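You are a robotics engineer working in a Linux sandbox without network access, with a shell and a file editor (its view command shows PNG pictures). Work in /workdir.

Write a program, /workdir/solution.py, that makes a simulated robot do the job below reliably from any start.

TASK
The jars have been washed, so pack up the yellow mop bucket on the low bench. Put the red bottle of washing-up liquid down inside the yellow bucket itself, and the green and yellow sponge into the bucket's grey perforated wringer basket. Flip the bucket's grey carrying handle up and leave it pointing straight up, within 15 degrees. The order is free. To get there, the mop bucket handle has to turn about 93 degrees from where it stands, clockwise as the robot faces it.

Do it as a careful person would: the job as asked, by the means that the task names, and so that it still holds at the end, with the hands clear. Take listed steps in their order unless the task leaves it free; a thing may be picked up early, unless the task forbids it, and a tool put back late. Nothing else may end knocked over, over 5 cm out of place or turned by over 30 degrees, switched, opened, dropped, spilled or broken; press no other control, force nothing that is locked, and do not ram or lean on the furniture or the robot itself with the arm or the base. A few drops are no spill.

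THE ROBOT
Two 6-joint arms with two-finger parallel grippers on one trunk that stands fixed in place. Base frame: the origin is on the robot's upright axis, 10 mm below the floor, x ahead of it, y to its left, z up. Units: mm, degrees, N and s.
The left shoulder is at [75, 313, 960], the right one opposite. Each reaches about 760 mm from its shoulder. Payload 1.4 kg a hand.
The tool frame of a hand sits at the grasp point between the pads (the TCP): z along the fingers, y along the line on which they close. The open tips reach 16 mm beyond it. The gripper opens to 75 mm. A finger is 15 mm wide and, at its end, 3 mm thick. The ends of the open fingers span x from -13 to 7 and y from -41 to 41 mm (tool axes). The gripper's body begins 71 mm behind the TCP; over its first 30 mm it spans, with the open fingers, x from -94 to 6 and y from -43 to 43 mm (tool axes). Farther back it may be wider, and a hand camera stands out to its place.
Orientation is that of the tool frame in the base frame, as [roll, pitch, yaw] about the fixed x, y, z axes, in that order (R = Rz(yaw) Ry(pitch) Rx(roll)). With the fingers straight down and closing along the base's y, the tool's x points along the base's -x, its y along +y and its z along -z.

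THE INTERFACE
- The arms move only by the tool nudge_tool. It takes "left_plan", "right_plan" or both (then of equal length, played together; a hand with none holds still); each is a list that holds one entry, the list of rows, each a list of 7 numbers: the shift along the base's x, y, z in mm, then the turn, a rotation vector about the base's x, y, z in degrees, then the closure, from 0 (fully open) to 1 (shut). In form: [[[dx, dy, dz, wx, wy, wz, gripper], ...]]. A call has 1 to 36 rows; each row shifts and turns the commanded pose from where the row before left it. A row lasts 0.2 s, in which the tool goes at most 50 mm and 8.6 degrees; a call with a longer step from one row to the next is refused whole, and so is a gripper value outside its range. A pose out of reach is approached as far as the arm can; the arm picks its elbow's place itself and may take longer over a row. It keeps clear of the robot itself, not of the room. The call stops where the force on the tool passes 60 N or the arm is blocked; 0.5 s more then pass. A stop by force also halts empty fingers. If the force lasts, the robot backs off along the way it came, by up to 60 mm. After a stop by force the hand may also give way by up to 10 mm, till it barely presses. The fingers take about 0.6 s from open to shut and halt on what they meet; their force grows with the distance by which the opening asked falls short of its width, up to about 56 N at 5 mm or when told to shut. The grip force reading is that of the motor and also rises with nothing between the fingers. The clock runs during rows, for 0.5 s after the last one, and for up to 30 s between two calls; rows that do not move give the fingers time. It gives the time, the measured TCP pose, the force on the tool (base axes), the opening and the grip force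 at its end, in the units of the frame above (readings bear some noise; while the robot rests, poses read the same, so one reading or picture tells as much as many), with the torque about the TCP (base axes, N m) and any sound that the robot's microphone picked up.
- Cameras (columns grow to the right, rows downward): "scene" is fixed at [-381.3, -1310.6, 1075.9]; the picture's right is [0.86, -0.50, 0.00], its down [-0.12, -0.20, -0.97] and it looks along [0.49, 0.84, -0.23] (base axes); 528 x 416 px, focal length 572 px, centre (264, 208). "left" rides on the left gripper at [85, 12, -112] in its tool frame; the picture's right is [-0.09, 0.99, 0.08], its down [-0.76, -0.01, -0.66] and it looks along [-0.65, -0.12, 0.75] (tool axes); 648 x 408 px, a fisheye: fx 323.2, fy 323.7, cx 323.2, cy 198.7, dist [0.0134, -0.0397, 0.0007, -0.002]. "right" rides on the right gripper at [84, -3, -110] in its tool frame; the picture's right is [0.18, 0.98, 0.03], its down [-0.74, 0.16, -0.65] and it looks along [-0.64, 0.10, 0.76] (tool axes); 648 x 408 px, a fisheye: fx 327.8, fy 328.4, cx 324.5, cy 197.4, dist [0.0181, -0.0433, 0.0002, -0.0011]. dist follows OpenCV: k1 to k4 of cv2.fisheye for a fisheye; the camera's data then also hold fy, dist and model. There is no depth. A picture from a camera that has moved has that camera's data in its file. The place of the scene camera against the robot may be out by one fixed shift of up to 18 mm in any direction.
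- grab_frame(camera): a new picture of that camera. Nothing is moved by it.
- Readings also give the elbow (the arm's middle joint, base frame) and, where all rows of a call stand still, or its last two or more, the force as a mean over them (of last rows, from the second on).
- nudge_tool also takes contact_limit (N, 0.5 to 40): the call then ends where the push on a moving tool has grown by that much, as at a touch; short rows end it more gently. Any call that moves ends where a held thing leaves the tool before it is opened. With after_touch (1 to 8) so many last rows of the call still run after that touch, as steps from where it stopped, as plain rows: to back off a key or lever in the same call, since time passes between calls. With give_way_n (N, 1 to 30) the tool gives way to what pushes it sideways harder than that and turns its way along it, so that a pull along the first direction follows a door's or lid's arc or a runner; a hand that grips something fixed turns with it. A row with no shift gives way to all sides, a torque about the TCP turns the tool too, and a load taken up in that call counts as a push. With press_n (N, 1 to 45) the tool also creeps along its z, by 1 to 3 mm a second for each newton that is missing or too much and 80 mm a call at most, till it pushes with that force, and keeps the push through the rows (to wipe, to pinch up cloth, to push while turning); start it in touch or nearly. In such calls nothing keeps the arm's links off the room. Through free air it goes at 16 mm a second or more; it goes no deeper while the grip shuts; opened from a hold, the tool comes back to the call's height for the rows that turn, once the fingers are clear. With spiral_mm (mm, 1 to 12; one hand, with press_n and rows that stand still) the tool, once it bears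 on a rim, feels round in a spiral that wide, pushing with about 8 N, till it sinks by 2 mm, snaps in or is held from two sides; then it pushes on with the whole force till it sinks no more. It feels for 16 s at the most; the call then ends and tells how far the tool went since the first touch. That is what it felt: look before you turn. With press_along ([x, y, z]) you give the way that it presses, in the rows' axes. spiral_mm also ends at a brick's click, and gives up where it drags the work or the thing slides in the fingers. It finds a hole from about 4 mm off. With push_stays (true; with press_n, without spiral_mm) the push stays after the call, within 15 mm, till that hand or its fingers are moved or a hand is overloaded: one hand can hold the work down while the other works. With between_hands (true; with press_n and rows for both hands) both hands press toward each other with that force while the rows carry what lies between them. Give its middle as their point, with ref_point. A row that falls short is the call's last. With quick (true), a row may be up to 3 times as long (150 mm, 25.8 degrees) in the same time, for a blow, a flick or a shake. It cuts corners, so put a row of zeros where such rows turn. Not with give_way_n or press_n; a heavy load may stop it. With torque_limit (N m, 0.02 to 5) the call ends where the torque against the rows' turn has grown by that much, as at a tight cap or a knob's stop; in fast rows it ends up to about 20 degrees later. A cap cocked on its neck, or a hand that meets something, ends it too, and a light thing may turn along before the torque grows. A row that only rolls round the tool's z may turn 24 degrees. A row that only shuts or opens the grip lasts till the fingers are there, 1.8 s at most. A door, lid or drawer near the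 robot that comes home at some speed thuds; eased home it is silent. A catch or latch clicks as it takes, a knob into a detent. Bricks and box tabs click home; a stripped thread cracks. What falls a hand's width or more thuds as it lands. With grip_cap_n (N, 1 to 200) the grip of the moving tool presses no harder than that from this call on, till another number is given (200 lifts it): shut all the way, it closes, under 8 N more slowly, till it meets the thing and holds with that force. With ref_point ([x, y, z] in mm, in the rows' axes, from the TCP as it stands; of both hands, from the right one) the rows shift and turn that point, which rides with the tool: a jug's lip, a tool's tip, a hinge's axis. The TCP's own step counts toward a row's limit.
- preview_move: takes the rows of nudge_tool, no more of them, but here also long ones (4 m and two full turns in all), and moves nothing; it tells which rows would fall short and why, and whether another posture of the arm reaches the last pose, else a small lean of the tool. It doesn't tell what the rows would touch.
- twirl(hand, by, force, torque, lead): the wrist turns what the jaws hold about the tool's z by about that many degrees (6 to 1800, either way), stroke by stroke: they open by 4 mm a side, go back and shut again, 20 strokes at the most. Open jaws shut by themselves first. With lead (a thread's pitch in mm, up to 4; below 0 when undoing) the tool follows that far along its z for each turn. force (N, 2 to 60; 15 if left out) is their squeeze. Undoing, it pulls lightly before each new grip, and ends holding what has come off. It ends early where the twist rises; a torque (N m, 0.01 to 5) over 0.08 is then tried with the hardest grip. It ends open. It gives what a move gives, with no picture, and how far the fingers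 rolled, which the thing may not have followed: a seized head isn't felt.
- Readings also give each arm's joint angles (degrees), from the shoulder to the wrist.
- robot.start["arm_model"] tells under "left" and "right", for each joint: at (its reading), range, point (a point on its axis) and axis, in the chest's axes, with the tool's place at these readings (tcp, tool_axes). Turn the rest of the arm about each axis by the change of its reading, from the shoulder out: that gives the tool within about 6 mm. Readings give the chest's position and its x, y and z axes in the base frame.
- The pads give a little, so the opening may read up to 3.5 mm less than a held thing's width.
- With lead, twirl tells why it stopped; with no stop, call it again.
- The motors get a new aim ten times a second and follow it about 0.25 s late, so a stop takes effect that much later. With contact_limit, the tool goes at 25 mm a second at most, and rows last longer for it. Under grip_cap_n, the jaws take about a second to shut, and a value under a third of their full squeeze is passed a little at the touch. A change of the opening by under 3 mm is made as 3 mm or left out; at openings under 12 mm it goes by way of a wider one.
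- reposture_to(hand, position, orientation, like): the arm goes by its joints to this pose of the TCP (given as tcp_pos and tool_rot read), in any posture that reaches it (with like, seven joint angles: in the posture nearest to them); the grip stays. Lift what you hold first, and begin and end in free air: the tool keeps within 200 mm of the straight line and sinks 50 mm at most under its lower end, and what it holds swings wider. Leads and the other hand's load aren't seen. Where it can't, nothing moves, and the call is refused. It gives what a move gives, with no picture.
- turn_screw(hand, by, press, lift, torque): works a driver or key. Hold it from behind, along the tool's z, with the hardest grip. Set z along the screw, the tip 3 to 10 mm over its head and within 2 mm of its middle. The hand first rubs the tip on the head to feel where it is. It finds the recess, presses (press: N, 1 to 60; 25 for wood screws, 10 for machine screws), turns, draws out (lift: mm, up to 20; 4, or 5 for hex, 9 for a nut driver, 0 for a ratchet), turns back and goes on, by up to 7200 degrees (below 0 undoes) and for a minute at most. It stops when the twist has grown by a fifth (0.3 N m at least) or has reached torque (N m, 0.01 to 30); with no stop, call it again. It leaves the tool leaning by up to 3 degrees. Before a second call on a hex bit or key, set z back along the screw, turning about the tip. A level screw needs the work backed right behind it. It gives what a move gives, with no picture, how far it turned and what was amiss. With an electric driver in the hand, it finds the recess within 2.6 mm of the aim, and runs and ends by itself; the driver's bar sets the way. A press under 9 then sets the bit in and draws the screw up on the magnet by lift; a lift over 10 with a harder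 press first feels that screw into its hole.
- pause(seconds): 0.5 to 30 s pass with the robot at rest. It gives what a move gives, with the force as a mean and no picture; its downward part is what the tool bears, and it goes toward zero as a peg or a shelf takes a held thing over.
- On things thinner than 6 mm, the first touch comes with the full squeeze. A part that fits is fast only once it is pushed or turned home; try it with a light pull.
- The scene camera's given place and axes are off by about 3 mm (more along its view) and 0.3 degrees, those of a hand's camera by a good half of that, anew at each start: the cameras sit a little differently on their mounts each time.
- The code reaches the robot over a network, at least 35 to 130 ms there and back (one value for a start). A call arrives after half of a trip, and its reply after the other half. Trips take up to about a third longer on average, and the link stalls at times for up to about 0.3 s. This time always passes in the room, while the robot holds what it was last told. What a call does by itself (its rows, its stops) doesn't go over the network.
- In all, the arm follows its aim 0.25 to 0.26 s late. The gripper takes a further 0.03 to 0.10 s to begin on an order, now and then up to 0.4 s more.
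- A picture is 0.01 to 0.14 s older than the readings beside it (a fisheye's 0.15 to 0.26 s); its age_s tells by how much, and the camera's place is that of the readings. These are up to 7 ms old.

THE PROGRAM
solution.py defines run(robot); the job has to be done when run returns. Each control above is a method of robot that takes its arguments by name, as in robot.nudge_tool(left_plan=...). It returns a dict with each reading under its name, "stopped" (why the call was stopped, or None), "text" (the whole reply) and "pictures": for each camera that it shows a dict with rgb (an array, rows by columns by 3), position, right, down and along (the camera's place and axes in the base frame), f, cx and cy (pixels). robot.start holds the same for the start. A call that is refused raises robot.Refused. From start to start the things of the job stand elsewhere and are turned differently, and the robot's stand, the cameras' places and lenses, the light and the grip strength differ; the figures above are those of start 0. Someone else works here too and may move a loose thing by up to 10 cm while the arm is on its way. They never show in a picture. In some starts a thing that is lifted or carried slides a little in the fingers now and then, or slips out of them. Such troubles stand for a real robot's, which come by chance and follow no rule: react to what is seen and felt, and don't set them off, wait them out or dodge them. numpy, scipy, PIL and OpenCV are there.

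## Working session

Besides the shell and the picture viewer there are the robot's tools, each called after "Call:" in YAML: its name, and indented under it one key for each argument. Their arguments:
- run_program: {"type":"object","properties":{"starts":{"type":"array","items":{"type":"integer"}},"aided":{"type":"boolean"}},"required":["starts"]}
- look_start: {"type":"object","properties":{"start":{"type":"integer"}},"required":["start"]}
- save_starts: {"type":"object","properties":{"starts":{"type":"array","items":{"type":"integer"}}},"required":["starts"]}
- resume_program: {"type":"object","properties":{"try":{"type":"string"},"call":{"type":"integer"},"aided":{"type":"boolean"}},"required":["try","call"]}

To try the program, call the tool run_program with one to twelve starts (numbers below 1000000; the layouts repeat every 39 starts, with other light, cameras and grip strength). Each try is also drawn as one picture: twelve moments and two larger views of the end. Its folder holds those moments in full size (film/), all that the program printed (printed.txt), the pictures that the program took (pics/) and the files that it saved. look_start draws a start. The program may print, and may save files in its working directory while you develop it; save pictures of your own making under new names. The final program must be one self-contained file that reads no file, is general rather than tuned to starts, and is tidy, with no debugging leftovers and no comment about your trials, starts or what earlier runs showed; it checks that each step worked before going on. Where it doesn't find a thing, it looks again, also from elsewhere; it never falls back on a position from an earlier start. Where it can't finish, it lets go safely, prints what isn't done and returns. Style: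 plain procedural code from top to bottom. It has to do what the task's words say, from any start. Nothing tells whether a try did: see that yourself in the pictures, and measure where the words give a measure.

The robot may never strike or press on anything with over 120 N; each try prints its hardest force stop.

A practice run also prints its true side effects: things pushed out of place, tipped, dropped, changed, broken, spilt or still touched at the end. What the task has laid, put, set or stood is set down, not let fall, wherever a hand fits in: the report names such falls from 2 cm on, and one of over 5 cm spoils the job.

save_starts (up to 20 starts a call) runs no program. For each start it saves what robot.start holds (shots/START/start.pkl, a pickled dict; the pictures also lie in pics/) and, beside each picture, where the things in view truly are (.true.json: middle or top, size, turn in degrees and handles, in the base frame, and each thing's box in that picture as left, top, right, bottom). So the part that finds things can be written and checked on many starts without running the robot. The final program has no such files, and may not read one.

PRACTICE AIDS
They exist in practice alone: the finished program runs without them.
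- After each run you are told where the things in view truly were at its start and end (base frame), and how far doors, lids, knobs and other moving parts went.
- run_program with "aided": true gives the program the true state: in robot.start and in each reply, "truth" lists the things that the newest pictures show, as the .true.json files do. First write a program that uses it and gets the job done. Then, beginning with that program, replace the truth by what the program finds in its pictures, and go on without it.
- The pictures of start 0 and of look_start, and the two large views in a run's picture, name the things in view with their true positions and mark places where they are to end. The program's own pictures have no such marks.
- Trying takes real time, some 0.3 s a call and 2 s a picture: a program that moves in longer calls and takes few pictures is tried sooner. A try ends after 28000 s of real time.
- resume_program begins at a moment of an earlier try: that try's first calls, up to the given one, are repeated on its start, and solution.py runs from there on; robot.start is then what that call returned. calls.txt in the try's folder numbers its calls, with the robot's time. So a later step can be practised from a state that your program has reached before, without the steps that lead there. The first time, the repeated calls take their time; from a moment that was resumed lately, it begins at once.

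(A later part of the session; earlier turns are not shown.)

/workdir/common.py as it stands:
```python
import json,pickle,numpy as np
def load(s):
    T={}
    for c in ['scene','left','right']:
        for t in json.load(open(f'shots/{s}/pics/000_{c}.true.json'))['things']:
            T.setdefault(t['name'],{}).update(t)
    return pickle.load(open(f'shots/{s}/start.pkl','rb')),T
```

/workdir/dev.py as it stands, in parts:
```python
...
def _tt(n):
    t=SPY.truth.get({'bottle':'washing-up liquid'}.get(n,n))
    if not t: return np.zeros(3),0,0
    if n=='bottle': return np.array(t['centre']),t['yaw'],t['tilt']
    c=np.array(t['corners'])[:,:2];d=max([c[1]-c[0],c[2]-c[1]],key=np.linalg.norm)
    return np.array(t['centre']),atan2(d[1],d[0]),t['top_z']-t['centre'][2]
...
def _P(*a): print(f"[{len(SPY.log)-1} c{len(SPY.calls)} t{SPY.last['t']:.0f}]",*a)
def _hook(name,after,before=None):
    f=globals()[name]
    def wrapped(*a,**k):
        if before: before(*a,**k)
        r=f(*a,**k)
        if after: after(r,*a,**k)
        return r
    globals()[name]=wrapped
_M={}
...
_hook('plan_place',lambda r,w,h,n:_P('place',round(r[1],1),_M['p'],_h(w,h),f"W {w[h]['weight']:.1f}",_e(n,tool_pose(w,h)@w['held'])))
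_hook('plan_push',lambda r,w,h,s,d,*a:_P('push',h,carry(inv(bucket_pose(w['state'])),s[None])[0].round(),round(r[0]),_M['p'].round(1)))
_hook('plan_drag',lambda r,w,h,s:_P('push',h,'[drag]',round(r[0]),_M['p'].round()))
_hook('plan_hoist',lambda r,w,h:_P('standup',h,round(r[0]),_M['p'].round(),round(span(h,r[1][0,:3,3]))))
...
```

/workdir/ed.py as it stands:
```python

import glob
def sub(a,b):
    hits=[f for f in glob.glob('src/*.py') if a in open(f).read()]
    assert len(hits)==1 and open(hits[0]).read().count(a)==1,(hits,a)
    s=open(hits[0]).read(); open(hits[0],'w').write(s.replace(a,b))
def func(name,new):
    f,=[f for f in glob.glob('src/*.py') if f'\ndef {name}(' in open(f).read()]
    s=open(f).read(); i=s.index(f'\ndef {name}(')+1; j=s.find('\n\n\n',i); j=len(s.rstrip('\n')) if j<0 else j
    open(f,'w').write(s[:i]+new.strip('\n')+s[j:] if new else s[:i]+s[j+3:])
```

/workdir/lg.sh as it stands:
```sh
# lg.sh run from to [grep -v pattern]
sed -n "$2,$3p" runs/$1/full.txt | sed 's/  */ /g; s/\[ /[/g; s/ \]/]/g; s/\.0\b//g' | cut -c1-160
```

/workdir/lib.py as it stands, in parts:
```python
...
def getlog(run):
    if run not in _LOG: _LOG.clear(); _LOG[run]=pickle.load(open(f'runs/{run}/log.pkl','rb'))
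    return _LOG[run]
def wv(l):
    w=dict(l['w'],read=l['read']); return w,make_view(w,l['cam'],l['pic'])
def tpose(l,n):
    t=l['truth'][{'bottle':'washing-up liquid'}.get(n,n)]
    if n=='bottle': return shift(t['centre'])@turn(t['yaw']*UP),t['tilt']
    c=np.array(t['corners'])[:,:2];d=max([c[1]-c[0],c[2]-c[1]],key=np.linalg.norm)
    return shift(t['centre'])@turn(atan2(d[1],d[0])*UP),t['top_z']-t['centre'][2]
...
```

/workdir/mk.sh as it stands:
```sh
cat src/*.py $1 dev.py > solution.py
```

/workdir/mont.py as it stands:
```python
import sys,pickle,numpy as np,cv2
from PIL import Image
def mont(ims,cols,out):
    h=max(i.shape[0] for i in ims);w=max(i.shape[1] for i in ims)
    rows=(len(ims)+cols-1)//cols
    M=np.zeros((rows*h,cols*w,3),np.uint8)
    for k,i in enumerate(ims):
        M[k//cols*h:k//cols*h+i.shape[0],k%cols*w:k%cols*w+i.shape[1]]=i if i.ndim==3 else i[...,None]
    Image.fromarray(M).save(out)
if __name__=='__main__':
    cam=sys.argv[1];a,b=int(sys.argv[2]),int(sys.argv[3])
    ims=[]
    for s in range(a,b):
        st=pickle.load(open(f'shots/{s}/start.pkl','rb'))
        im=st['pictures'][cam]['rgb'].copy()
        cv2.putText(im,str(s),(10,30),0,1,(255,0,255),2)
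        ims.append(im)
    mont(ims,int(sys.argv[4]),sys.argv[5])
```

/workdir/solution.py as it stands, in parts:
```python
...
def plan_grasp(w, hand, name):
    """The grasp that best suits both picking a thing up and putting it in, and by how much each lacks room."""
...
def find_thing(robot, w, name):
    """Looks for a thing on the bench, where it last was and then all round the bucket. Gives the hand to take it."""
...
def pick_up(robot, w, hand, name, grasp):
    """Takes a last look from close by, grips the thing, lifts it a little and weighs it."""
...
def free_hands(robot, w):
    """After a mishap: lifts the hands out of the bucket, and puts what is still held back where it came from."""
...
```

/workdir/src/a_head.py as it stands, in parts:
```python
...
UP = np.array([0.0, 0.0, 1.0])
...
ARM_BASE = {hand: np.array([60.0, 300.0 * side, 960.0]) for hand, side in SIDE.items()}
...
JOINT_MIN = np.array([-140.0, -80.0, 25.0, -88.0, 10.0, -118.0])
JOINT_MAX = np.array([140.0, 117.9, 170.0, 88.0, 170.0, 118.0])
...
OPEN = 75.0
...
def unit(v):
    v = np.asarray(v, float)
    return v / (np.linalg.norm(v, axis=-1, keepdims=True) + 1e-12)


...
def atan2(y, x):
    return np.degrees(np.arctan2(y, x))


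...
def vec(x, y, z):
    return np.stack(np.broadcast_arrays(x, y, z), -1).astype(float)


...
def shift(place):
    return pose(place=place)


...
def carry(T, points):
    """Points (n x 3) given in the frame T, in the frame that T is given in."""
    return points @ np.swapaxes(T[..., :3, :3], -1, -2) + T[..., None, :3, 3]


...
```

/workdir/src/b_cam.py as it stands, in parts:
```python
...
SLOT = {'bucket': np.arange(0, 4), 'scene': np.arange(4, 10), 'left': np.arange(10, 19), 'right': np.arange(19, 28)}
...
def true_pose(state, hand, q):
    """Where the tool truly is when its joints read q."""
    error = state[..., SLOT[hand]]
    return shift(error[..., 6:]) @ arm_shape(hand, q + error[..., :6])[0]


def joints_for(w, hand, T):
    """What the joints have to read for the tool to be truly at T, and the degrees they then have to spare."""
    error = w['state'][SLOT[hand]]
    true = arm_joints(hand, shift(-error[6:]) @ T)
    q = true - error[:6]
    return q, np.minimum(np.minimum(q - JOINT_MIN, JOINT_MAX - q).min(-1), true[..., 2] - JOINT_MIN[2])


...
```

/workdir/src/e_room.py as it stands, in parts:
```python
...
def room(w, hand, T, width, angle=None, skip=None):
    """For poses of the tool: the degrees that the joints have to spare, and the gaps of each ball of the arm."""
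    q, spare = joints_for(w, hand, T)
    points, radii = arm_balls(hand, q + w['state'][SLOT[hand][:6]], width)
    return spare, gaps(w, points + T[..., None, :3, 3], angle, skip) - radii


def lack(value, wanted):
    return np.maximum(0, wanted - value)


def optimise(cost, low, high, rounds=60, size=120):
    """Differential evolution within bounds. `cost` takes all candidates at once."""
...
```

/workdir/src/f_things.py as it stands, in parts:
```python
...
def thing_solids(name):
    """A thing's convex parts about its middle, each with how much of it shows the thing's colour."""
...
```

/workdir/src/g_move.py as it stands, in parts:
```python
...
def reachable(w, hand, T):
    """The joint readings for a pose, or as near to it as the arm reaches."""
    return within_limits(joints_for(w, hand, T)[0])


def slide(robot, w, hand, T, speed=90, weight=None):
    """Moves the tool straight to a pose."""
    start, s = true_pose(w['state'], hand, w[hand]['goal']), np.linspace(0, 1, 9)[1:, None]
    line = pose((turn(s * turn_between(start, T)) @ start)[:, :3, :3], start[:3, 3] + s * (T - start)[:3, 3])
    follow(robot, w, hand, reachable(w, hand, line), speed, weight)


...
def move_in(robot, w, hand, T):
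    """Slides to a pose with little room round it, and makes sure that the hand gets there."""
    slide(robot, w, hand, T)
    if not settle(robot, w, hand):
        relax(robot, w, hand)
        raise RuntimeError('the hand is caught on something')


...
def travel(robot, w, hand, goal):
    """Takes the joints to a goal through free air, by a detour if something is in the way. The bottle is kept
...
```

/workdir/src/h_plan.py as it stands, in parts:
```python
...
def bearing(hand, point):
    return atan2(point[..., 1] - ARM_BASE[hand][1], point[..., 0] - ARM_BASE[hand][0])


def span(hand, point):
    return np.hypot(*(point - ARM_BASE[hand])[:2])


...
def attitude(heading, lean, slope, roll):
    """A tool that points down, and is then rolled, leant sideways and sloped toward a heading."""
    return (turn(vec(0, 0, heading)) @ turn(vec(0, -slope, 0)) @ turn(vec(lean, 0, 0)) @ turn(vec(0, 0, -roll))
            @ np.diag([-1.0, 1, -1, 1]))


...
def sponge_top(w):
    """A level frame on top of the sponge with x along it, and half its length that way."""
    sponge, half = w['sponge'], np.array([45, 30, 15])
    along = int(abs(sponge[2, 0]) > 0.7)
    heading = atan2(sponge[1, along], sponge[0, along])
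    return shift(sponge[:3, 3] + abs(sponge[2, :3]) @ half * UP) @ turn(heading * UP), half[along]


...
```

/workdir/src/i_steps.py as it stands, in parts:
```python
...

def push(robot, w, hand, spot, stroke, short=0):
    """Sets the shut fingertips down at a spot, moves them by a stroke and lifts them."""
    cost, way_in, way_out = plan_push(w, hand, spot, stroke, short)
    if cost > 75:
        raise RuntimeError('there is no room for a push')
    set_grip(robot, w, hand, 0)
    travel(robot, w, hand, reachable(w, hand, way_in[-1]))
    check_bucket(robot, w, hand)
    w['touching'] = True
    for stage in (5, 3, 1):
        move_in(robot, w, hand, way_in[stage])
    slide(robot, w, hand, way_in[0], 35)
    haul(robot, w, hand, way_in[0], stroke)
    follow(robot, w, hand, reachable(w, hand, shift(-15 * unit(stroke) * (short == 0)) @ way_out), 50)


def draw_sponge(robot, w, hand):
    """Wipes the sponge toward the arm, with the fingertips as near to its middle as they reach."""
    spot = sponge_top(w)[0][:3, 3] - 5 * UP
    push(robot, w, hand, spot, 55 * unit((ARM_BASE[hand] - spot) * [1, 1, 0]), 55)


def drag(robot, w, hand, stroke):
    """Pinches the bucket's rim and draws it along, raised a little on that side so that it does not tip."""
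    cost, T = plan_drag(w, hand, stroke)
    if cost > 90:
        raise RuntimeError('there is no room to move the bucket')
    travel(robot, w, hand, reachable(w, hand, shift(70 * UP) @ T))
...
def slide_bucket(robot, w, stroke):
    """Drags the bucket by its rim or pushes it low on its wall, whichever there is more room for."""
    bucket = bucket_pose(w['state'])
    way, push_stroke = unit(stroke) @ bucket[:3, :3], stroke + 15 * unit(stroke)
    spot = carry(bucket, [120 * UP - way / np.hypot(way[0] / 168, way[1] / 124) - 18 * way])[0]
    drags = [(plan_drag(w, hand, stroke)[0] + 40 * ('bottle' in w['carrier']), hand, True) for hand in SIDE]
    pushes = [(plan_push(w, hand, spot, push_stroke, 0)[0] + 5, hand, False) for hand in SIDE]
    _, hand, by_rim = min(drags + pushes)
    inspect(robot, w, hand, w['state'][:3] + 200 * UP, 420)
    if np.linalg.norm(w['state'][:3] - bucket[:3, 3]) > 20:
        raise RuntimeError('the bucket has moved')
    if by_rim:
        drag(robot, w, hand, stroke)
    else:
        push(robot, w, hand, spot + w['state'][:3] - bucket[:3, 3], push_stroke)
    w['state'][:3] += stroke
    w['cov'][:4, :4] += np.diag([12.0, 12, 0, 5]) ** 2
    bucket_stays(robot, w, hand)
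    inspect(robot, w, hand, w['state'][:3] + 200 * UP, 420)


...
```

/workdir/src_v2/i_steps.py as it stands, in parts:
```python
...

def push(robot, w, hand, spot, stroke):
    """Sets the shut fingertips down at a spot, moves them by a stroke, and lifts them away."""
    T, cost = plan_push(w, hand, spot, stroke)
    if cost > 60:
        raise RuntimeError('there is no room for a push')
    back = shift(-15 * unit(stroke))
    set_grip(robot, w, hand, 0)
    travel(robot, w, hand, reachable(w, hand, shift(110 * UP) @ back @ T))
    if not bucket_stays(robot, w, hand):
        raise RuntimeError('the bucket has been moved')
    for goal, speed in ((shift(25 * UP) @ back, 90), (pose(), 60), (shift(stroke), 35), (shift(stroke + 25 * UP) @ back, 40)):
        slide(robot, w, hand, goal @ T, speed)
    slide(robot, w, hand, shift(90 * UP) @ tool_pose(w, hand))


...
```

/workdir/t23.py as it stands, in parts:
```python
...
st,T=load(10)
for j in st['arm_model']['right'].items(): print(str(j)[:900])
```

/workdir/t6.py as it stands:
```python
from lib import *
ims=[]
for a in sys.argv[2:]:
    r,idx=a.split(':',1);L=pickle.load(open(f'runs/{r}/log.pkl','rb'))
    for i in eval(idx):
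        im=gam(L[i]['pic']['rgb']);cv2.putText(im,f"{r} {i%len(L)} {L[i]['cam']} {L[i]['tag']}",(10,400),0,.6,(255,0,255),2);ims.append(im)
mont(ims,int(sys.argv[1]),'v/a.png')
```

Call:
run_program:
  starts: [88,89,107,114,79,80,81,82,83,85,86,87]
  aided: true

```text
start 88: the program ran to its end; ended at 932 s after 372 calls; force stops 0; side effects: none; picture: runs/036_start88/film.png
truly, at the start (base frame, mm): washing-up liquid middle [534.0, 383.0, 496.0], turned 71.0 degrees; mop bucket top [640.0, 171.0, 388.0], turned -169.0 degrees; sponge middle [612.0, -180.0, 400.0]; mop bucket top [487.0, 141.0, 541.0], turned -169.0 degrees; mop bucket handle middle [533.0, 245.0, 625.0], turned to 93.0 degrees (shut 93.0, open -93.0)
truly, at the end (base frame, mm): washing-up liquid middle [650.0, 176.0, 500.0], turned 104.0 degrees; mop bucket top [621.0, 164.0, 388.0], turned -170.0 degrees; sponge middle [612.0, -180.0, 400.0]; mop bucket top [468.0, 137.0, 541.0], turned -170.0 degrees; mop bucket handle middle [532.0, 150.0, 723.0], turned to 0.8 degrees (shut 93.0, open -93.0); jar lid middle [557.0, -482.0, 801.0], turned -105.0 degrees
truly, parts that move: mop bucket handle turns from 93 (shut) to -93 (open) degrees: 93 at the start, 0.8 to 93 on the way, 0.8 at the end
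Not done: putting the sponge in.

start 89: the program ran to its end; ended at 822 s after 341 calls; force stops 0; side effects: none; picture: runs/036_start89/film.png
truly, at the start (base frame, mm): washing-up liquid middle [46.0, 557.0, 487.0], turned -70.0 degrees; mop bucket top [418.0, 464.0, 378.0], turned -123.0 degrees; sponge middle [585.0, 127.0, 390.0]; mop bucket top [334.0, 334.0, 531.0], turned -123.0 degrees; mop bucket handle middle [291.0, 438.0, 615.0], turned to 93.0 degrees (shut 93.0, open -93.0)
truly, at the end (base frame, mm): washing-up liquid middle [410.0, 491.0, 491.0], turned -162.0 degrees; mop bucket top [418.0, 464.0, 378.0], turned -123.0 degrees; sponge middle [591.0, 138.0, 390.0]; mop bucket top [334.0, 334.0, 531.0], turned -123.0 degrees; mop bucket handle middle [365.0, 391.0, 713.0], turned to 3.0 degrees (shut 93.0, open -93.0)
truly, parts that move: mop bucket handle turns from 93 (shut) to -93 (open) degrees: 93 at the start, 3 to 93 on the way, 3 at the end
Not done: putting the sponge in.

start 107: the program ran to its end; ended at 479 s after 204 calls; force stops 0; side effects: none; picture: runs/036_start107/film.png
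truly, at the start (base frame, mm): washing-up liquid middle [501.0, 221.0, 498.0], turned 5.0 degrees; mop bucket top [633.0, 11.0, 390.0], turned -160.0 degrees; sponge middle [608.0, -228.0, 402.0]; mop bucket top [488.0, -42.0, 543.0], turned -160.0 degrees; mop bucket handle middle [517.0, 67.0, 627.0], turned to 93.0 degrees (shut 93.0, open -93.0)
truly, at the end (base frame, mm): washing-up liquid middle [624.0, 38.0, 502.0], turned -59.0 degrees; sponge middle [481.0, -41.0, 559.0]; mop bucket top [484.0, -36.0, 543.0], turned -161.0 degrees; mop bucket handle middle [546.0, -16.0, 724.0], turned to -1.0 degrees (shut 93.0, open -93.0); jar lid middle [594.0, -549.0, 803.0], turned -26.0 degrees
truly, parts that move: mop bucket handle turns from 93 (shut) to -93 (open) degrees: 93 at the start, -1 to 93 on the way, -1 at the end
Done: the bucket is packed and its handle is up.

start 114: the program ran to its end; ended at 348 s after 175 calls; force stops 0; side effects: none; picture: runs/036_start114/film.png
truly, at the start (base frame, mm): washing-up liquid middle [398.0, 289.0, 488.0], turned -96.0 degrees; mop bucket top [606.0, 91.0, 379.0], turned -158.0 degrees; sponge middle [502.0, -172.0, 392.0]; mop bucket top [462.0, 33.0, 532.0], turned -158.0 degrees; mop bucket handle middle [487.0, 144.0, 617.0], turned to 93.0 degrees (shut 93.0, open -93.0)
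truly, at the end (base frame, mm): washing-up liquid middle [599.0, 131.0, 492.0], turned -24.0 degrees; mop bucket top [606.0, 91.0, 379.0], turned -158.0 degrees; sponge middle [460.0, 30.0, 565.0]; mop bucket handle middle [523.0, 56.0, 714.0], turned to -1.0 degrees (shut 93.0, open -93.0); jar lid middle [590.0, -459.0, 792.0], turned -117.0 degrees
truly, parts that move: mop bucket handle turns from 93 (shut) to -93 (open) degrees: 93 at the start, -1 to 93 on the way, -1 at the end
Mishap: stopped in row 7 (left hand): the held thing left the tool; the commanded pose is 
Mishap: the fingers did not get round the sponge
Done: the bucket is packed and its handle is up.

start 79: the program ran to its end; ended at 442 s after 205 calls; force stops 0; side effects: none; picture: runs/036_start79/film.png
truly, at the start (base frame, mm): washing-up liquid middle [491.0, 268.0, 489.0], turned -114.0 degrees; mop bucket top [663.0, 34.0, 381.0], turned -178.0 degrees; sponge middle [371.0, -186.0, 393.0]; mop bucket top [508.0, 29.0, 534.0], turned -178.0 degrees; mop bucket handle middle [570.0, 124.0, 618.0], turned to 93.0 degrees (shut 93.0, open -93.0)
truly, at the end (base frame, mm): washing-up liquid middle [661.0, 58.0, 493.0], turned -57.0 degrees; mop bucket top [643.0, 33.0, 381.0], turned 178.0 degrees; sponge middle [490.0, 36.0, 550.0]; mop bucket top [488.0, 39.0, 534.0], turned 178.0 degrees; mop bucket handle middle [553.0, 40.0, 715.0], turned to 2.0 degrees (shut 93.0, open -93.0); jar lid middle [532.0, -499.0, 794.0], turned -104.0 degrees
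truly, parts that move: mop bucket handle turns from 93 (shut) to -93 (open) degrees: 93 at the start, 2 to 93 on the way, 2 at the end
Done: the bucket is packed and its handle is up.

start 80: the program ran to its end; ended at 393 s after 184 calls; force stops 0; side effects: none; picture: runs/036_start80/film.png
truly, at the start (base frame, mm): washing-up liquid middle [579.0, 343.0, 493.0], turned -93.0 degrees; mop bucket top [466.0, 110.0, 384.0], turned 0.0 degrees; sponge middle [392.0, -195.0, 397.0]; mop bucket top [621.0, 111.0, 537.0], turned 0.0 degrees; mop bucket handle middle [557.0, 18.0, 622.0], turned to 93.0 degrees (shut 93.0, open -93.0)
truly, at the end (base frame, mm): washing-up liquid middle [449.0, 95.0, 497.0], turned -83.0 degrees; mop bucket top [469.0, 103.0, 384.0], turned 3.0 degrees; sponge middle [628.0, 115.0, 554.0]; mop bucket top [624.0, 111.0, 537.0], turned 3.0 degrees; mop bucket handle middle [560.0, 109.0, 719.0], turned to -0.7 degrees (shut 93.0, open -93.0); jar lid middle [475.0, -542.0, 798.0], turned -88.0 degrees
truly, parts that move: mop bucket handle turns from 93 (shut) to -93 (open) degrees: 93 at the start, -0.7 to 93 on the way, -0.7 at the end
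Done: the bucket is packed and its handle is up.

start 81: the program ran to its end; ended at 278 s after 131 calls; force stops 0; side effects: none; picture: runs/036_start81/film.png
truly, at the start (base frame, mm): washing-up liquid middle [523.0, 327.0, 494.0], turned -39.0 degrees; mop bucket top [608.0, 108.0, 385.0], turned -165.0 degrees; sponge middle [491.0, -197.0, 398.0]; mop bucket top [458.0, 68.0, 538.0], turned -165.0 degrees; mop bucket handle middle [497.0, 174.0, 623.0], turned to 93.0 degrees (shut 93.0, open -93.0)
truly, at the end (base frame, mm): washing-up liquid middle [612.0, 135.0, 498.0], turned -26.0 degrees; sponge middle [452.0, 65.0, 555.0]; mop bucket top [458.0, 66.0, 538.0], turned -165.0 degrees; mop bucket handle middle [520.0, 86.0, 720.0], turned to 1.5 degrees (shut 93.0, open -93.0); jar lid middle [469.0, -541.0, 798.0], turned -83.0 degrees
truly, parts that move: mop bucket handle turns from 93 (shut) to -93 (open) degrees: 93 at the start, 1.5 to 93 on the way, 1.5 at the end
Done: the bucket is packed and its handle is up.

start 82: the program ran to its end; ended at 381 s after 178 calls; force stops 0; side effects: none; picture: runs/036_start82/film.png
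truly, at the start (base frame, mm): washing-up liquid middle [400.0, 406.0, 492.0], turned 160.0 degrees; sponge middle [395.0, -232.0, 396.0]; mop bucket top [464.0, 56.0, 536.0], turned 170.0 degrees; mop bucket handle middle [543.0, 136.0, 621.0], turned to 93.0 degrees (shut 93.0, open -93.0)
truly, at the end (base frame, mm): washing-up liquid middle [628.0, 75.0, 496.0], turned 133.0 degrees; sponge middle [448.0, 66.0, 553.0]; mop bucket top [454.0, 67.0, 536.0], turned 170.0 degrees; mop bucket handle middle [518.0, 55.0, 718.0], turned to -0.8 degrees (shut 93.0, open -93.0); jar lid middle [586.0, -521.0, 796.0], turned -37.0 degrees
truly, parts that move: mop bucket handle turns from 93 (shut) to -93 (open) degrees: 93 at the start, -0.8 to 93 on the way, -0.8 at the end
Done: the bucket is packed and its handle is up.

start 83: the program ran to its end; ended at 522 s after 231 calls; force stops 0; side effects: sponge was let fall 3 cm into its place; picture: runs/036_start83/film.png
truly, at the start (base frame, mm): washing-up liquid middle [543.0, 451.0, 492.0], turned -91.0 degrees; mop bucket top [662.0, 254.0, 384.0], turned -178.0 degrees; sponge middle [495.0, -161.0, 396.0]; mop bucket top [507.0, 248.0, 537.0], turned -178.0 degrees; mop bucket handle middle [568.0, 343.0, 621.0], turned to 93.0 degrees (shut 93.0, open -93.0); mop bucket middle [572.0, 250.0, 525.0], turned -178.0 degrees
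truly, at the end (base frame, mm): washing-up liquid middle [687.0, 255.0, 496.0], turned -55.0 degrees; sponge middle [515.0, 240.0, 553.0]; mop bucket handle middle [576.0, 243.0, 719.0], turned to 0.7 degrees (shut 93.0, open -93.0); jar lid middle [587.0, -513.0, 797.0], turned -65.0 degrees
truly, parts that move: mop bucket handle turns from 93 (shut) to -93 (open) degrees: 93 at the start, 0.7 to 93 on the way, 0.7 at the end
Done: the bucket is packed and its handle is up.

start 85: the program ran to its end; ended at 304 s after 145 calls; force stops 0; side effects: none; picture: runs/036_start85/film.png
truly, at the start (base frame, mm): washing-up liquid middle [324.0, 405.0, 494.0], turned 86.0 degrees; mop bucket top [410.0, 97.0, 386.0], turned 23.0 degrees; sponge middle [423.0, -121.0, 398.0]; mop bucket top [553.0, 159.0, 539.0], turned 23.0 degrees; mop bucket handle middle [530.0, 48.0, 623.0], turned to 93.0 degrees (shut 93.0, open -93.0)
truly, at the end (base frame, mm): washing-up liquid middle [388.0, 101.0, 498.0], turned -75.0 degrees; mop bucket top [410.0, 97.0, 386.0], turned 23.0 degrees; sponge middle [556.0, 163.0, 555.0]; mop bucket top [553.0, 159.0, 539.0], turned 23.0 degrees; mop bucket handle middle [493.0, 133.0, 720.0], turned to -0.1 degrees (shut 93.0, open -93.0); jar lid middle [527.0, -487.0, 799.0], turned -52.0 degrees
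truly, parts that move: mop bucket handle turns from 93 (shut) to -93 (open) degrees: 93 at the start, -0.1 to 93 on the way, -0.1 at the end
Mishap: stopped in row 7 (left hand): the held thing left the tool; the commanded pose is 
Mishap: stopped in row 9 (left hand): the held thing left the tool; the commanded pose is 
Done: the bucket is packed and its handle is up.

start 86: the program ran to its end; ended at 272 s after 138 calls; force stops 0; side effects: none; picture: runs/036_start86/film.png
truly, at the start (base frame, mm): washing-up liquid middle [466.0, 292.0, 488.0], turned -34.0 degrees; mop bucket top [411.0, -10.0, 379.0], turned -7.0 degrees; sponge middle [534.0, -306.0, 391.0]; mop bucket top [565.0, -30.0, 532.0], turned -7.0 degrees; mop bucket handle middle [489.0, -114.0, 616.0], turned to 93.0 degrees (shut 93.0, open -93.0)
truly, at the end (base frame, mm): washing-up liquid middle [394.0, 5.0, 492.0], turned -116.0 degrees; sponge middle [561.0, -24.0, 548.0]; mop bucket top [564.0, -30.0, 532.0], turned -7.0 degrees; mop bucket handle middle [500.0, -22.0, 714.0], turned to 0.2 degrees (shut 93.0, open -93.0); jar lid middle [456.0, -607.0, 792.0], turned -90.0 degrees
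truly, parts that move: mop bucket handle turns from 93 (shut) to -93 (open) degrees: 93 at the start, 0.2 to 93 on the way, 0.2 at the end
Done: the bucket is packed and its handle is up.

start 87: the program ran to its end; ended at 413 s after 208 calls; force stops 0; side effects: none; picture: runs/036_start87/film.png
truly, at the start (base frame, mm): washing-up liquid middle [468.0, 341.0, 490.0], turned -23.0 degrees; mop bucket top [442.0, 52.0, 381.0], turned 6.0 degrees; sponge middle [528.0, -305.0, 394.0]; mop bucket top [597.0, 67.0, 534.0], turned 6.0 degrees; mop bucket handle middle [542.0, -31.0, 619.0], turned to 93.0 degrees (shut 93.0, open -93.0)
truly, at the end (base frame, mm): washing-up liquid middle [400.0, 59.0, 494.0], turned -96.0 degrees; sponge middle [573.0, 80.0, 551.0]; mop bucket top [575.0, 84.0, 534.0], turned 13.0 degrees; mop bucket handle middle [512.0, 69.0, 716.0], turned to 0.5 degrees (shut 93.0, open -93.0); jar lid middle [553.0, -616.0, 794.0], turned -123.0 degrees
truly, parts that move: mop bucket handle turns from 93 (shut) to -93 (open) degrees: 93 at the start, 0.5 to 93 on the way, 0.5 at the end
Done: the bucket is packed and its handle is up.
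```

```bash
cd /workdir; for r in 88 89; do n=$(grep -n "plan sponge" runs/036_start$r/full.txt | head -1 | cut -d: -f1); sh lg.sh 036_start$r $((n-1)) $((n+12)) | sed 's/ \[[0-9]*, -*[0-9]*\] 93$//'; grep -E "push (left|right)" runs/036_start$r/full.txt | sed 's/  */ /g' | sed -n '2,20p' | tail -3; echo; done
```

```text
[45 c125 t278] spot sponge right [7. -7. 0.6] dyaw 0 tilt 0/16 0.61 B [9.1 -3.7 -2.4]
[45 c125 t278] plan sponge right [98.6 8.7] q [11. 123. -42. 31. 110. 84.] held [25. 2. -1.]
[45 c125 t278] push right [-21. 341. 29.] 24 [-11.4 36.9 57.9 0.8 0. -0.]
[47 c130 t291] mv push r lag [-2.6 -0.5 -1.9] w 0 38.4 B [9. -3.6 -2.4]
[47 c132 t294] mv push r lag [-0. -0.8 -0.6] w 0 37.8 B [9. -3.6 -2.4]
[47 c133 t297] mv push r lag [-0.2 -1.3 -1.] w 0 38.1 B [9. -3.6 -2.4]
[47 c134 t300] mv push r lag [-1.3 -0.8 -1.2] w 0 37.8 B [9. -3.6 -2.4]
[47 c135 t307] mv push r lag [-2.4 -1.6 -1.6] w 0 37.8 B [9. -3.6 -2.4]
[47 c136 t308] mv push r lag [-2.4 -1.6 -1.6] w 0 38.1 B [9. -3.6 -2.4]
[47 c137 t314] fl push r lag [-3.3 -1.5 -1.9] w 0 37.9 B [9. -3.6 -2.4]
[49 c141 t321] spot sponge right [8.8 -6.5 0.5] dyaw 1 tilt 0/16 0.6 B [9. -3.5 -2.5]
[49 c141 t321] plan sponge right [108.9 8.8] q [11. 123. -43. 31. 111. 83.] held [26. 3. -2.]
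[49 c141 t321] push right [-22. 341. 29.] 25 [-11.4 36.8 58.8 0.8 0.5 -0.]
[51 c146 t333] mv push r lag [-1.4 -0.4 -1.8] w 0 44.7 B [9.1 -3.6 -2.5]
[73 c236 t579] push right [-24. 340. 29.] 27 [-11.4 36.6 58.2 0.9 0.2 0. ]
[77 c253 t623] push right [-23. 340. 29.] 27 [-11.4 36.7 57.5 0.9 0.2 -0. ]
[81 c269 t666] push right [-23. 340. 29.] 27 [-11.4 36.6 58.2 0.8 0.3 0. ]

[28 c68 t157] spot sponge left [-4.2 -7.6 3.2] dyaw -1 tilt 0/16 0.66 B [-0.6 0.5 0.2]
[28 c68 t157] plan sponge left [21.9 0.] q [-19. 130. 22. -15. 90. 15.] held [-16. -6. 24.]
[28 c68 t157] push left [110. 325. 29.] 39 [24.1 29.1 -59.6 0.9 0.6 -0.]
[30 c73 t170] mv push l lag [-4.2 2.6 -3.1] w 0 39.3 B [-0.6 0.4 0.2]
[30 c75 t174] mv push l lag [-1. 1.3 -0.9] w 0 39.2 B [-0.6 0.4 0.2]
[30 c76 t176] mv push l lag [-1.1 1.2 -1.] w 0 39.3 B [-0.6 0.4 0.2]
[30 c77 t179] mv push l lag [-0.4 0.3 0.7] w 0 39.5 B [-0.6 0.4 0.2]
[30 c78 t186] mv push l lag [-2.5 1. -0.9] w 0 39.6 B [-0.6 0.4 0.2]
[30 c79 t187] mv push l lag [-2.5 1. -0.9] w 0 38.8 B [-0.6 0.4 0.2]
[30 c80 t193] fl push l lag [-4.8 2.1 -1.4] w 0 39.5 B [-0.6 0.4 0.2]
[32 c84 t199] spot sponge left [-3.3 -6.3 3.2] dyaw -1 tilt 0/16 0.69 B [-0.5 0.4 0.2]
[32 c84 t199] plan sponge left [22.2 0.] q [-19. 130. 22. -16. 84. 9.] held [-15. -4. 24.]
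[32 c84 t199] push left [96. 321. 29.] 44 [26.7 27.5 -63.1 1. 0.2 0.]
[34 c89 t213] mv push l lag [-4.2 1.9 -1.5] w 0 41.8 B [-0.5 0.3 0.2]
[72 c268 t642] push left [ 95. 323. 29.] 47 [ 26.4 27.3 -66.3 1. 0.6 -0. ]
[76 c286 t686] push left [ 96. 323. 29.] 46 [ 26.5 27.3 -65.1 1. 0. -0. ]
[80 c304 t730] push left [ 95. 323. 29.] 46 [ 26.5 27.4 -65. 1. 0.1 -0. ]
```

```bash
cd /workdir; export OMP_NUM_THREADS=1 OPENBLAS_NUM_THREADS=1; ls -d runs/*_start10 runs/*_start11; cat > t46.py <<'E'
from lib import *
import json
for run,i in(('036_start88',45),('036_start89',28),('036_start89',32)):
    L=getlog(run);l=L[i];w,v=wv(l);h=l['cam'];T=tpose(l,'sponge')[0]
    P=carry(T,thing_solids('sponge')[1][1]);sp=[span(h,p) for p in P]
    print(run,h,'span',round(span(h,T[:3,3])),'near',round(min(sp)),'yaw rel',round((atan2(T[1,0],T[0,0])-bearing(h,T[:3,3])+90)%180-90),'top',P[:,2].max(),'err',w['state'][SLOT[h]])
    for width in(0,75):
      for zt in (P[:,2].max()-2,P[:,2].max()-6):
        def c(q):
            tip=carry(true_pose(w['state'],h,q),np.array([[6,width/2+2,15.]]))[:,0]
            return -np.hypot(*(tip-ARM_BASE[h])[:,:2].T)+5*abs(tip[:,2]-zt)+abs(bearing(h,tip)-bearing(h,T[:3,3]))
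        q,cc=optimise(c,JOINT_MIN,JOINT_MAX,150);print('  ',width,zt,round(-cc),q.round())
s=pickle.load(open('shots/10/start.pkl','rb'));print([j['range'] for j in s['arm_model']['left']['joints']] if 'joints' in s['arm_model']['left'] else s['arm_model']['left'])
E
python t46.py | cut -c1-400; python t6.py 3 '036_start88:[45,46,47]' '036_start89:[28,29,30]' > /dev/null
```

```text
runs/010_start10
runs/010_start11
runs/012_start10
runs/014_start10
runs/015_start10
runs/015_start11
runs/017_start10
runs/018_start10
runs/018_start11
runs/019_start10
runs/019_start11
036_start88 right span 565 near 532 yaw rel 84 top 415.0 err [-0.04 -0.15  0.28 -1.07  1.54  0.6   0.4  -1.52 -0.4 ]
   0 413.0 546 [ 12. 118.  41. -13.  73. -92.]
   0 409.0 540 [ 12. 118.  42. -13. 104.  87.]
   75 413.0 553 [  12.  118.   41.  -15.   69. -118.]
   75 409.0 547 [ 12. 118.  41. -13. 108.  51.]
036_start89 left span 553 near 502 yaw rel -20 top 405.0 err [-0.31  0.45 -0.32  0.57 -1.08 -1.49  0.9  -2.3   3.67]
   0 403.0 528 [-18. 118.  43. -14.  76. -92.]
   0 399.0 522 [-18. 118.  44. -15.  76. -87.]
   75 403.0 536 [-18. 118.  43. -14. 110.  53.]
   75 399.0 529 [-18. 118.  44. -14. 110.  53.]
036_start89 left span 553 near 505 yaw rel -8 top 405.0 err [-0.33  0.45 -0.32  0.57 -1.08 -1.49  1.02 -2.3   3.68]
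   0 403.0 528 [-16. 118.  44. -14. 106.  88.]
   0 399.0 522 [-16. 118.  44. -14.  76. -90.]
   75 403.0 536 [-16. 118.  43. -14. 110.  53.]
   75 399.0 529 [-16. 118.  44. -14. 110.  53.]
{'at': [0.19, 9.11, 0.0, 110.77, 60.8, 90.37, -0.36], 'range': [[-148.0, 173.0], [-88.0, 118.0], [0.0, 0.0], [2.0, 175.0], [-88.0, 88.0], [2.0, 178.0], [-118.0, 118.0]], 'point': [[60.0, 300.0, -40.9], [80.0, 299.9, 0.0], [80.0, 299.9, 0.0], [121.8, 299.8, 260.7], [364.1, 299.0, 190.6], [402.8, 298.9, 116.2], [362.8, 299.2, 81.3]], 'axis': [[0.0, 0.0, -1.0], [0.0033, 1.0, 0.0], [0.0, 0.0, 0.0], [0
```

View /workdir/v/a.png

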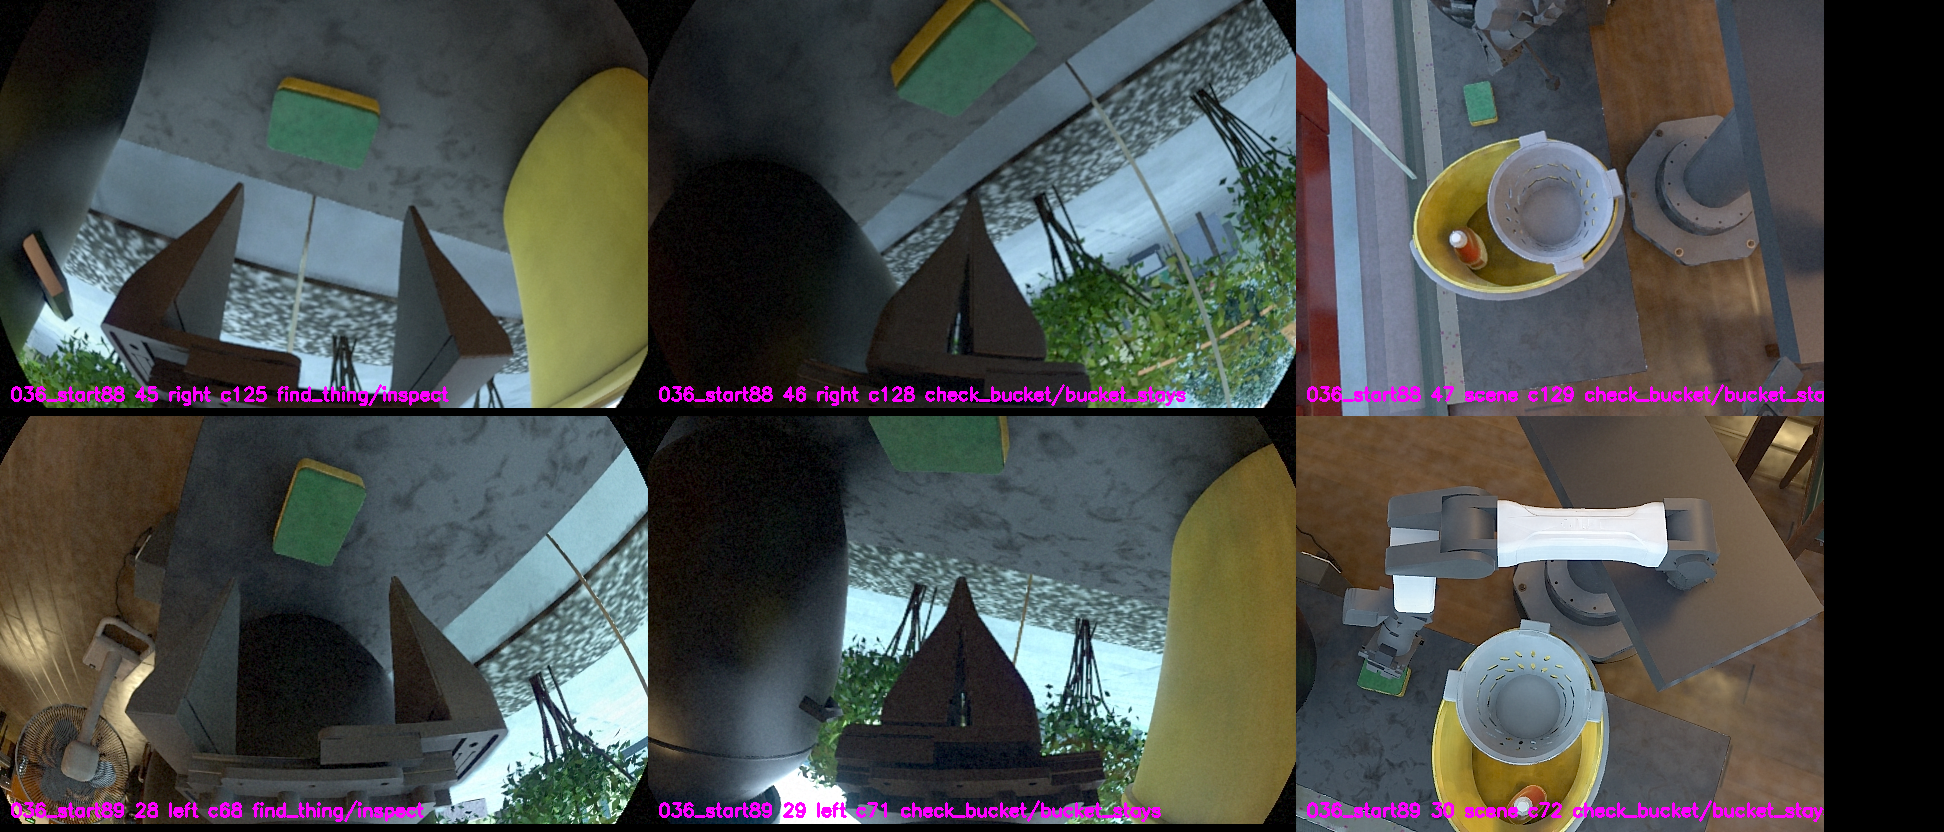

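```bash
cd /workdir && export OMP_NUM_THREADS=1 OPENBLAS_NUM_THREADS=1; cat > e10.py <<'E'
from ed import *
func('plan_push','''
def plan_wipe(w, hand):
    """The cost and the poses of a stroke in which one open fingertip comes down on the sponge, as near to its
    middle as it reaches, and wipes it toward the arm."""
    top = sponge_top(w)[0][:3, 3]
    toward = unit((ARM_BASE[hand] - top) * [1, 1, 0])
    course = top + np.array([(-28, 70), (-28, 14), (0, -7), (55, -7), (55, 70)]) @ [toward, UP]

    def judge(p):
        way = (shift(course[:, None] + p[:, 3:4] * toward) @ attitude(bearing(hand, top), *p.T[:3])
               @ shift(vec(-6, np.copysign(39, p[:, 4]), -15)))
        spare, arm = room(w, hand, way, OPEN)
        fault = lack(spare.min(0), 0.8) + lack(arm.min((0, 1, 3)), 20) / 4
        return 10 * fault + p[:, 3] + ((p[:, :3] / [40, 40, 100]) ** 2).sum(1), way

    p, cost = optimise(lambda p: judge(p)[0], [-50, -30, -115, 0, -1], [50, 70, 115, 55, 1])
    return cost, judge(p[None])[1][:, 0]


def plan_push(w, hand, spot, stroke):
    """The cost of a push on the bucket with the shut fingertips, and the ways up from its beginning and its end."""
    heights = np.array([0, 20, 45, 70, 95, 125])[:, None, None]
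    after = dict(w, state=w['state'] + np.r_[stroke, np.zeros(25)])

    def judge(p):
        run_up = ((heights > 0) * p[:, 3:4] + heights * p[:, 4:]) * unit(stroke)
        way = shift(spot + heights * UP - run_up) @ attitude(bearing(hand, spot), *p.T[:3]) @ shift([0, 0, -12])
        spare, arm = room(w, hand, way, 0)
        end_spare, end = room(after, hand, shift(stroke) @ way, 0, skip='bottle')
        arm = np.minimum(arm, end)
        least = np.minimum(arm[:2, 0, :, 16:].min((0, 2)), arm[:2, 1:].min((0, 1, 3)))
        fault = (lack(least, 10) + lack(np.r_[spare, end_spare].min(0), 1) + lack(arm[3].min((0, 2)), 25) / 3
                 + lack(arm[2, ..., 30:].min((0, 2)), 15) / 6)
        comfort = lack(least, 25) + 0.4 * lack(end[:2, 0, :, 30:].min((0, 2)), 50)
        return 6 * fault + comfort + ((p / [30, 30, 60, 30, 0.3]) ** 2).sum(1), way

    p, cost = optimise(lambda p: judge(p)[0], [-50, -30, -115, 0, -0.1], [50, 70, 115, 40, 0.5], 60, 54)
    way = judge(p[None])[1][:, 0]
    return cost, way, shift(stroke - 15 * unit(stroke)) @ way
''')
sub("def push(robot, w, hand, spot, stroke, short=0):","def push(robot, w, hand, spot, stroke):")
sub("Sets the shut fingertips down at a spot, moves","Sets the shut fingertips down at a spot beside the bucket, moves")
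sub("plan_push(w, hand, spot, stroke, short)","plan_push(w, hand, spot, stroke)")
sub("shift(-15 * unit(stroke) * (short == 0)) @ way_out","way_out")
sub("spot, push_stroke, 0)","spot, push_stroke)")
func('draw_sponge','''
def draw_sponge(robot, w, hand):
    """Wipes the sponge toward the arm."""
    cost, (above, near, start, end, away) = plan_wipe(w, hand)
    if cost > 75:
        raise RuntimeError('the sponge is out of reach')
    travel(robot, w, hand, reachable(w, hand, above))
    move_in(robot, w, hand, near)
    for T in (start, end, away):
        slide(robot, w, hand, T, 35)
''')
s=open('dev.py').read().replace("_hook('plan_drag'","_hook('plan_wipe',lambda r,w,h:_P('wipe',h,round(r[0]),_M['p'].round(),round(span(h,_tt('sponge')[0]))))\n_hook('plan_drag'")
open('dev.py','w').write(s)
E
python e10.py; cat > t46.py <<'E'
from lib import *
for run,i in(('036_start88',45),('036_start89',28),('036_start89',32)):
    L=getlog(run);l=L[i+1];w,v=wv(l);h=l['cam'];t=time.time()
    c,way=plan_wipe(w,h);print(run,round(c),[round(span(h,carry(way[2],np.array([[6,s*39,15.]]))[0])-span(h,w['sponge'][:3,3])) for s in(1,-1)],joints_for(w,h,way[2])[0].round(),room(w,h,way,OPEN)[1].min((1,2)),time.time()-t)
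E
python t46.py; grep -c "left the tool" runs/*/full.txt | grep -v ":0" | sed 's/runs.//; s/.full.txt//; s/start//' | tr '\n' ' '; ls runs | cut -c1-3 | uniq -c | tr -s ' \n' ' '; echo; python t45.py '036_*' | sed 's/\. / /g; s/  */ /g; s/slope //; s/cap //; s/tilt /t/' | paste - - | cut -c1-150
```

```text
036_start88 30 [-65, -29] [ 11. 117.  44. -20.  70. -27.] [117.69 264.4   20.02  48.27] 0.5739576816558838
036_start89 33 [-90, -32] [-24. 117.  43. -11.  58. -46.] [20.44 85.09 21.42 85.69] 0.5588400363922119
036_start89 39 [-98, -37] [-23. 117.  43.  -8.  55. -50.] [19.92 85.31 22.01 94.64] 0.5558245182037354
012_0:1 012_22:1 019_34:1 022_24:1 023_38:1 026_6:2 033_14:3 034_32:1 036_114:1 036_85:2  1 003 2 004 1 005 3 006 1 007 1 008 3 009 12 010 3 011 4 012 1 013 2 014 3 015 3 017 6 018 6 019 12 020 4 021 12 022 12 023 7 024 6 025 5 026 3 027 1 028 1 029 1 030 1 031 1 032 1 033 1 034 1 035 12 036 
036_107 24 w 30.4 26 [ -5 -2 -11.] t2 	036_114 14 w 30.8 27 [-4 -1 -4.] t1 [(0, 0.0)]
036_114 19 w 30.2 25 [-6 -2 -6.] t1 	036_79 34 w 34.0 32 [-5 1 -7.] t1 
036_80 49 w 29.2 32 [-2 -3 -8.] t2 	036_81 14 w 32.5 27 [ -5 -1 -10.] t1 
036_82 24 w 34.1 28 [-8 -3 -8.] t3 	036_83 24 w 32.0 33 [-10 -4 0.] t1 
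036_85 31 w 30.4 28 [-6 -0 -8.] t-1 [(0, 0.0), (14, 0.0)]	036_85 36 w 30.2 11 [-3 -0 -8.] t1 [(0, 0.0)]
036_85 41 w 30.2 8 [-6 -1 -4.] t1 	036_86 31 w 30.0 7 [-6 -3 0.] t1 
036_87 59 w 30.0 10 [ 0 -3 -3.] t1 	036_88 24 w 33.5 33 [-6 -4 -5.] t3 
036_89 14 w 30.0 23 [-8 -0 -3.] t2 	
```

```bash
cd /workdir && export OMP_NUM_THREADS=1 OPENBLAS_NUM_THREADS=1; cat > dev_lift.py <<'E'

def _lifts(robot,w,name):
    out=[]
    for d in (5,5,0,0,-3,5,0,-3,0,-6):
        free_hands(robot,w)
        hand=find_thing(robot,w,name);grasp=shift(d*UP)@plan_grasp(w,hand,name)[0]
        n=len(SPY.calls)
        try: pick_up(robot,w,hand,name,grasp);r='ok'
        except RuntimeError as e: r=str(e)[:16]
        ws=[c[2][hand+'_width'] for c in SPY.calls[n:] if c[2].get(hand+'_grasp_force',0)>20]
        out.append(f'{d}:{ws[:1]+ws[-1:]}{r}'.replace(', ','>'))
    free_hands(robot,w)
    for i in (0,4,8): print('! ',*out[i:i+4])
    return True
_attempt=attempt
def attempt(robot,w,step,*a):
    if step is pack and a[0]=='bottle': return _lifts(robot,w,*a)
    return _attempt(robot,w,step,*a) if step is survey else True
E
sh mk.sh; cat dev_lift.py >> solution.py
```

```text
(no output)
```

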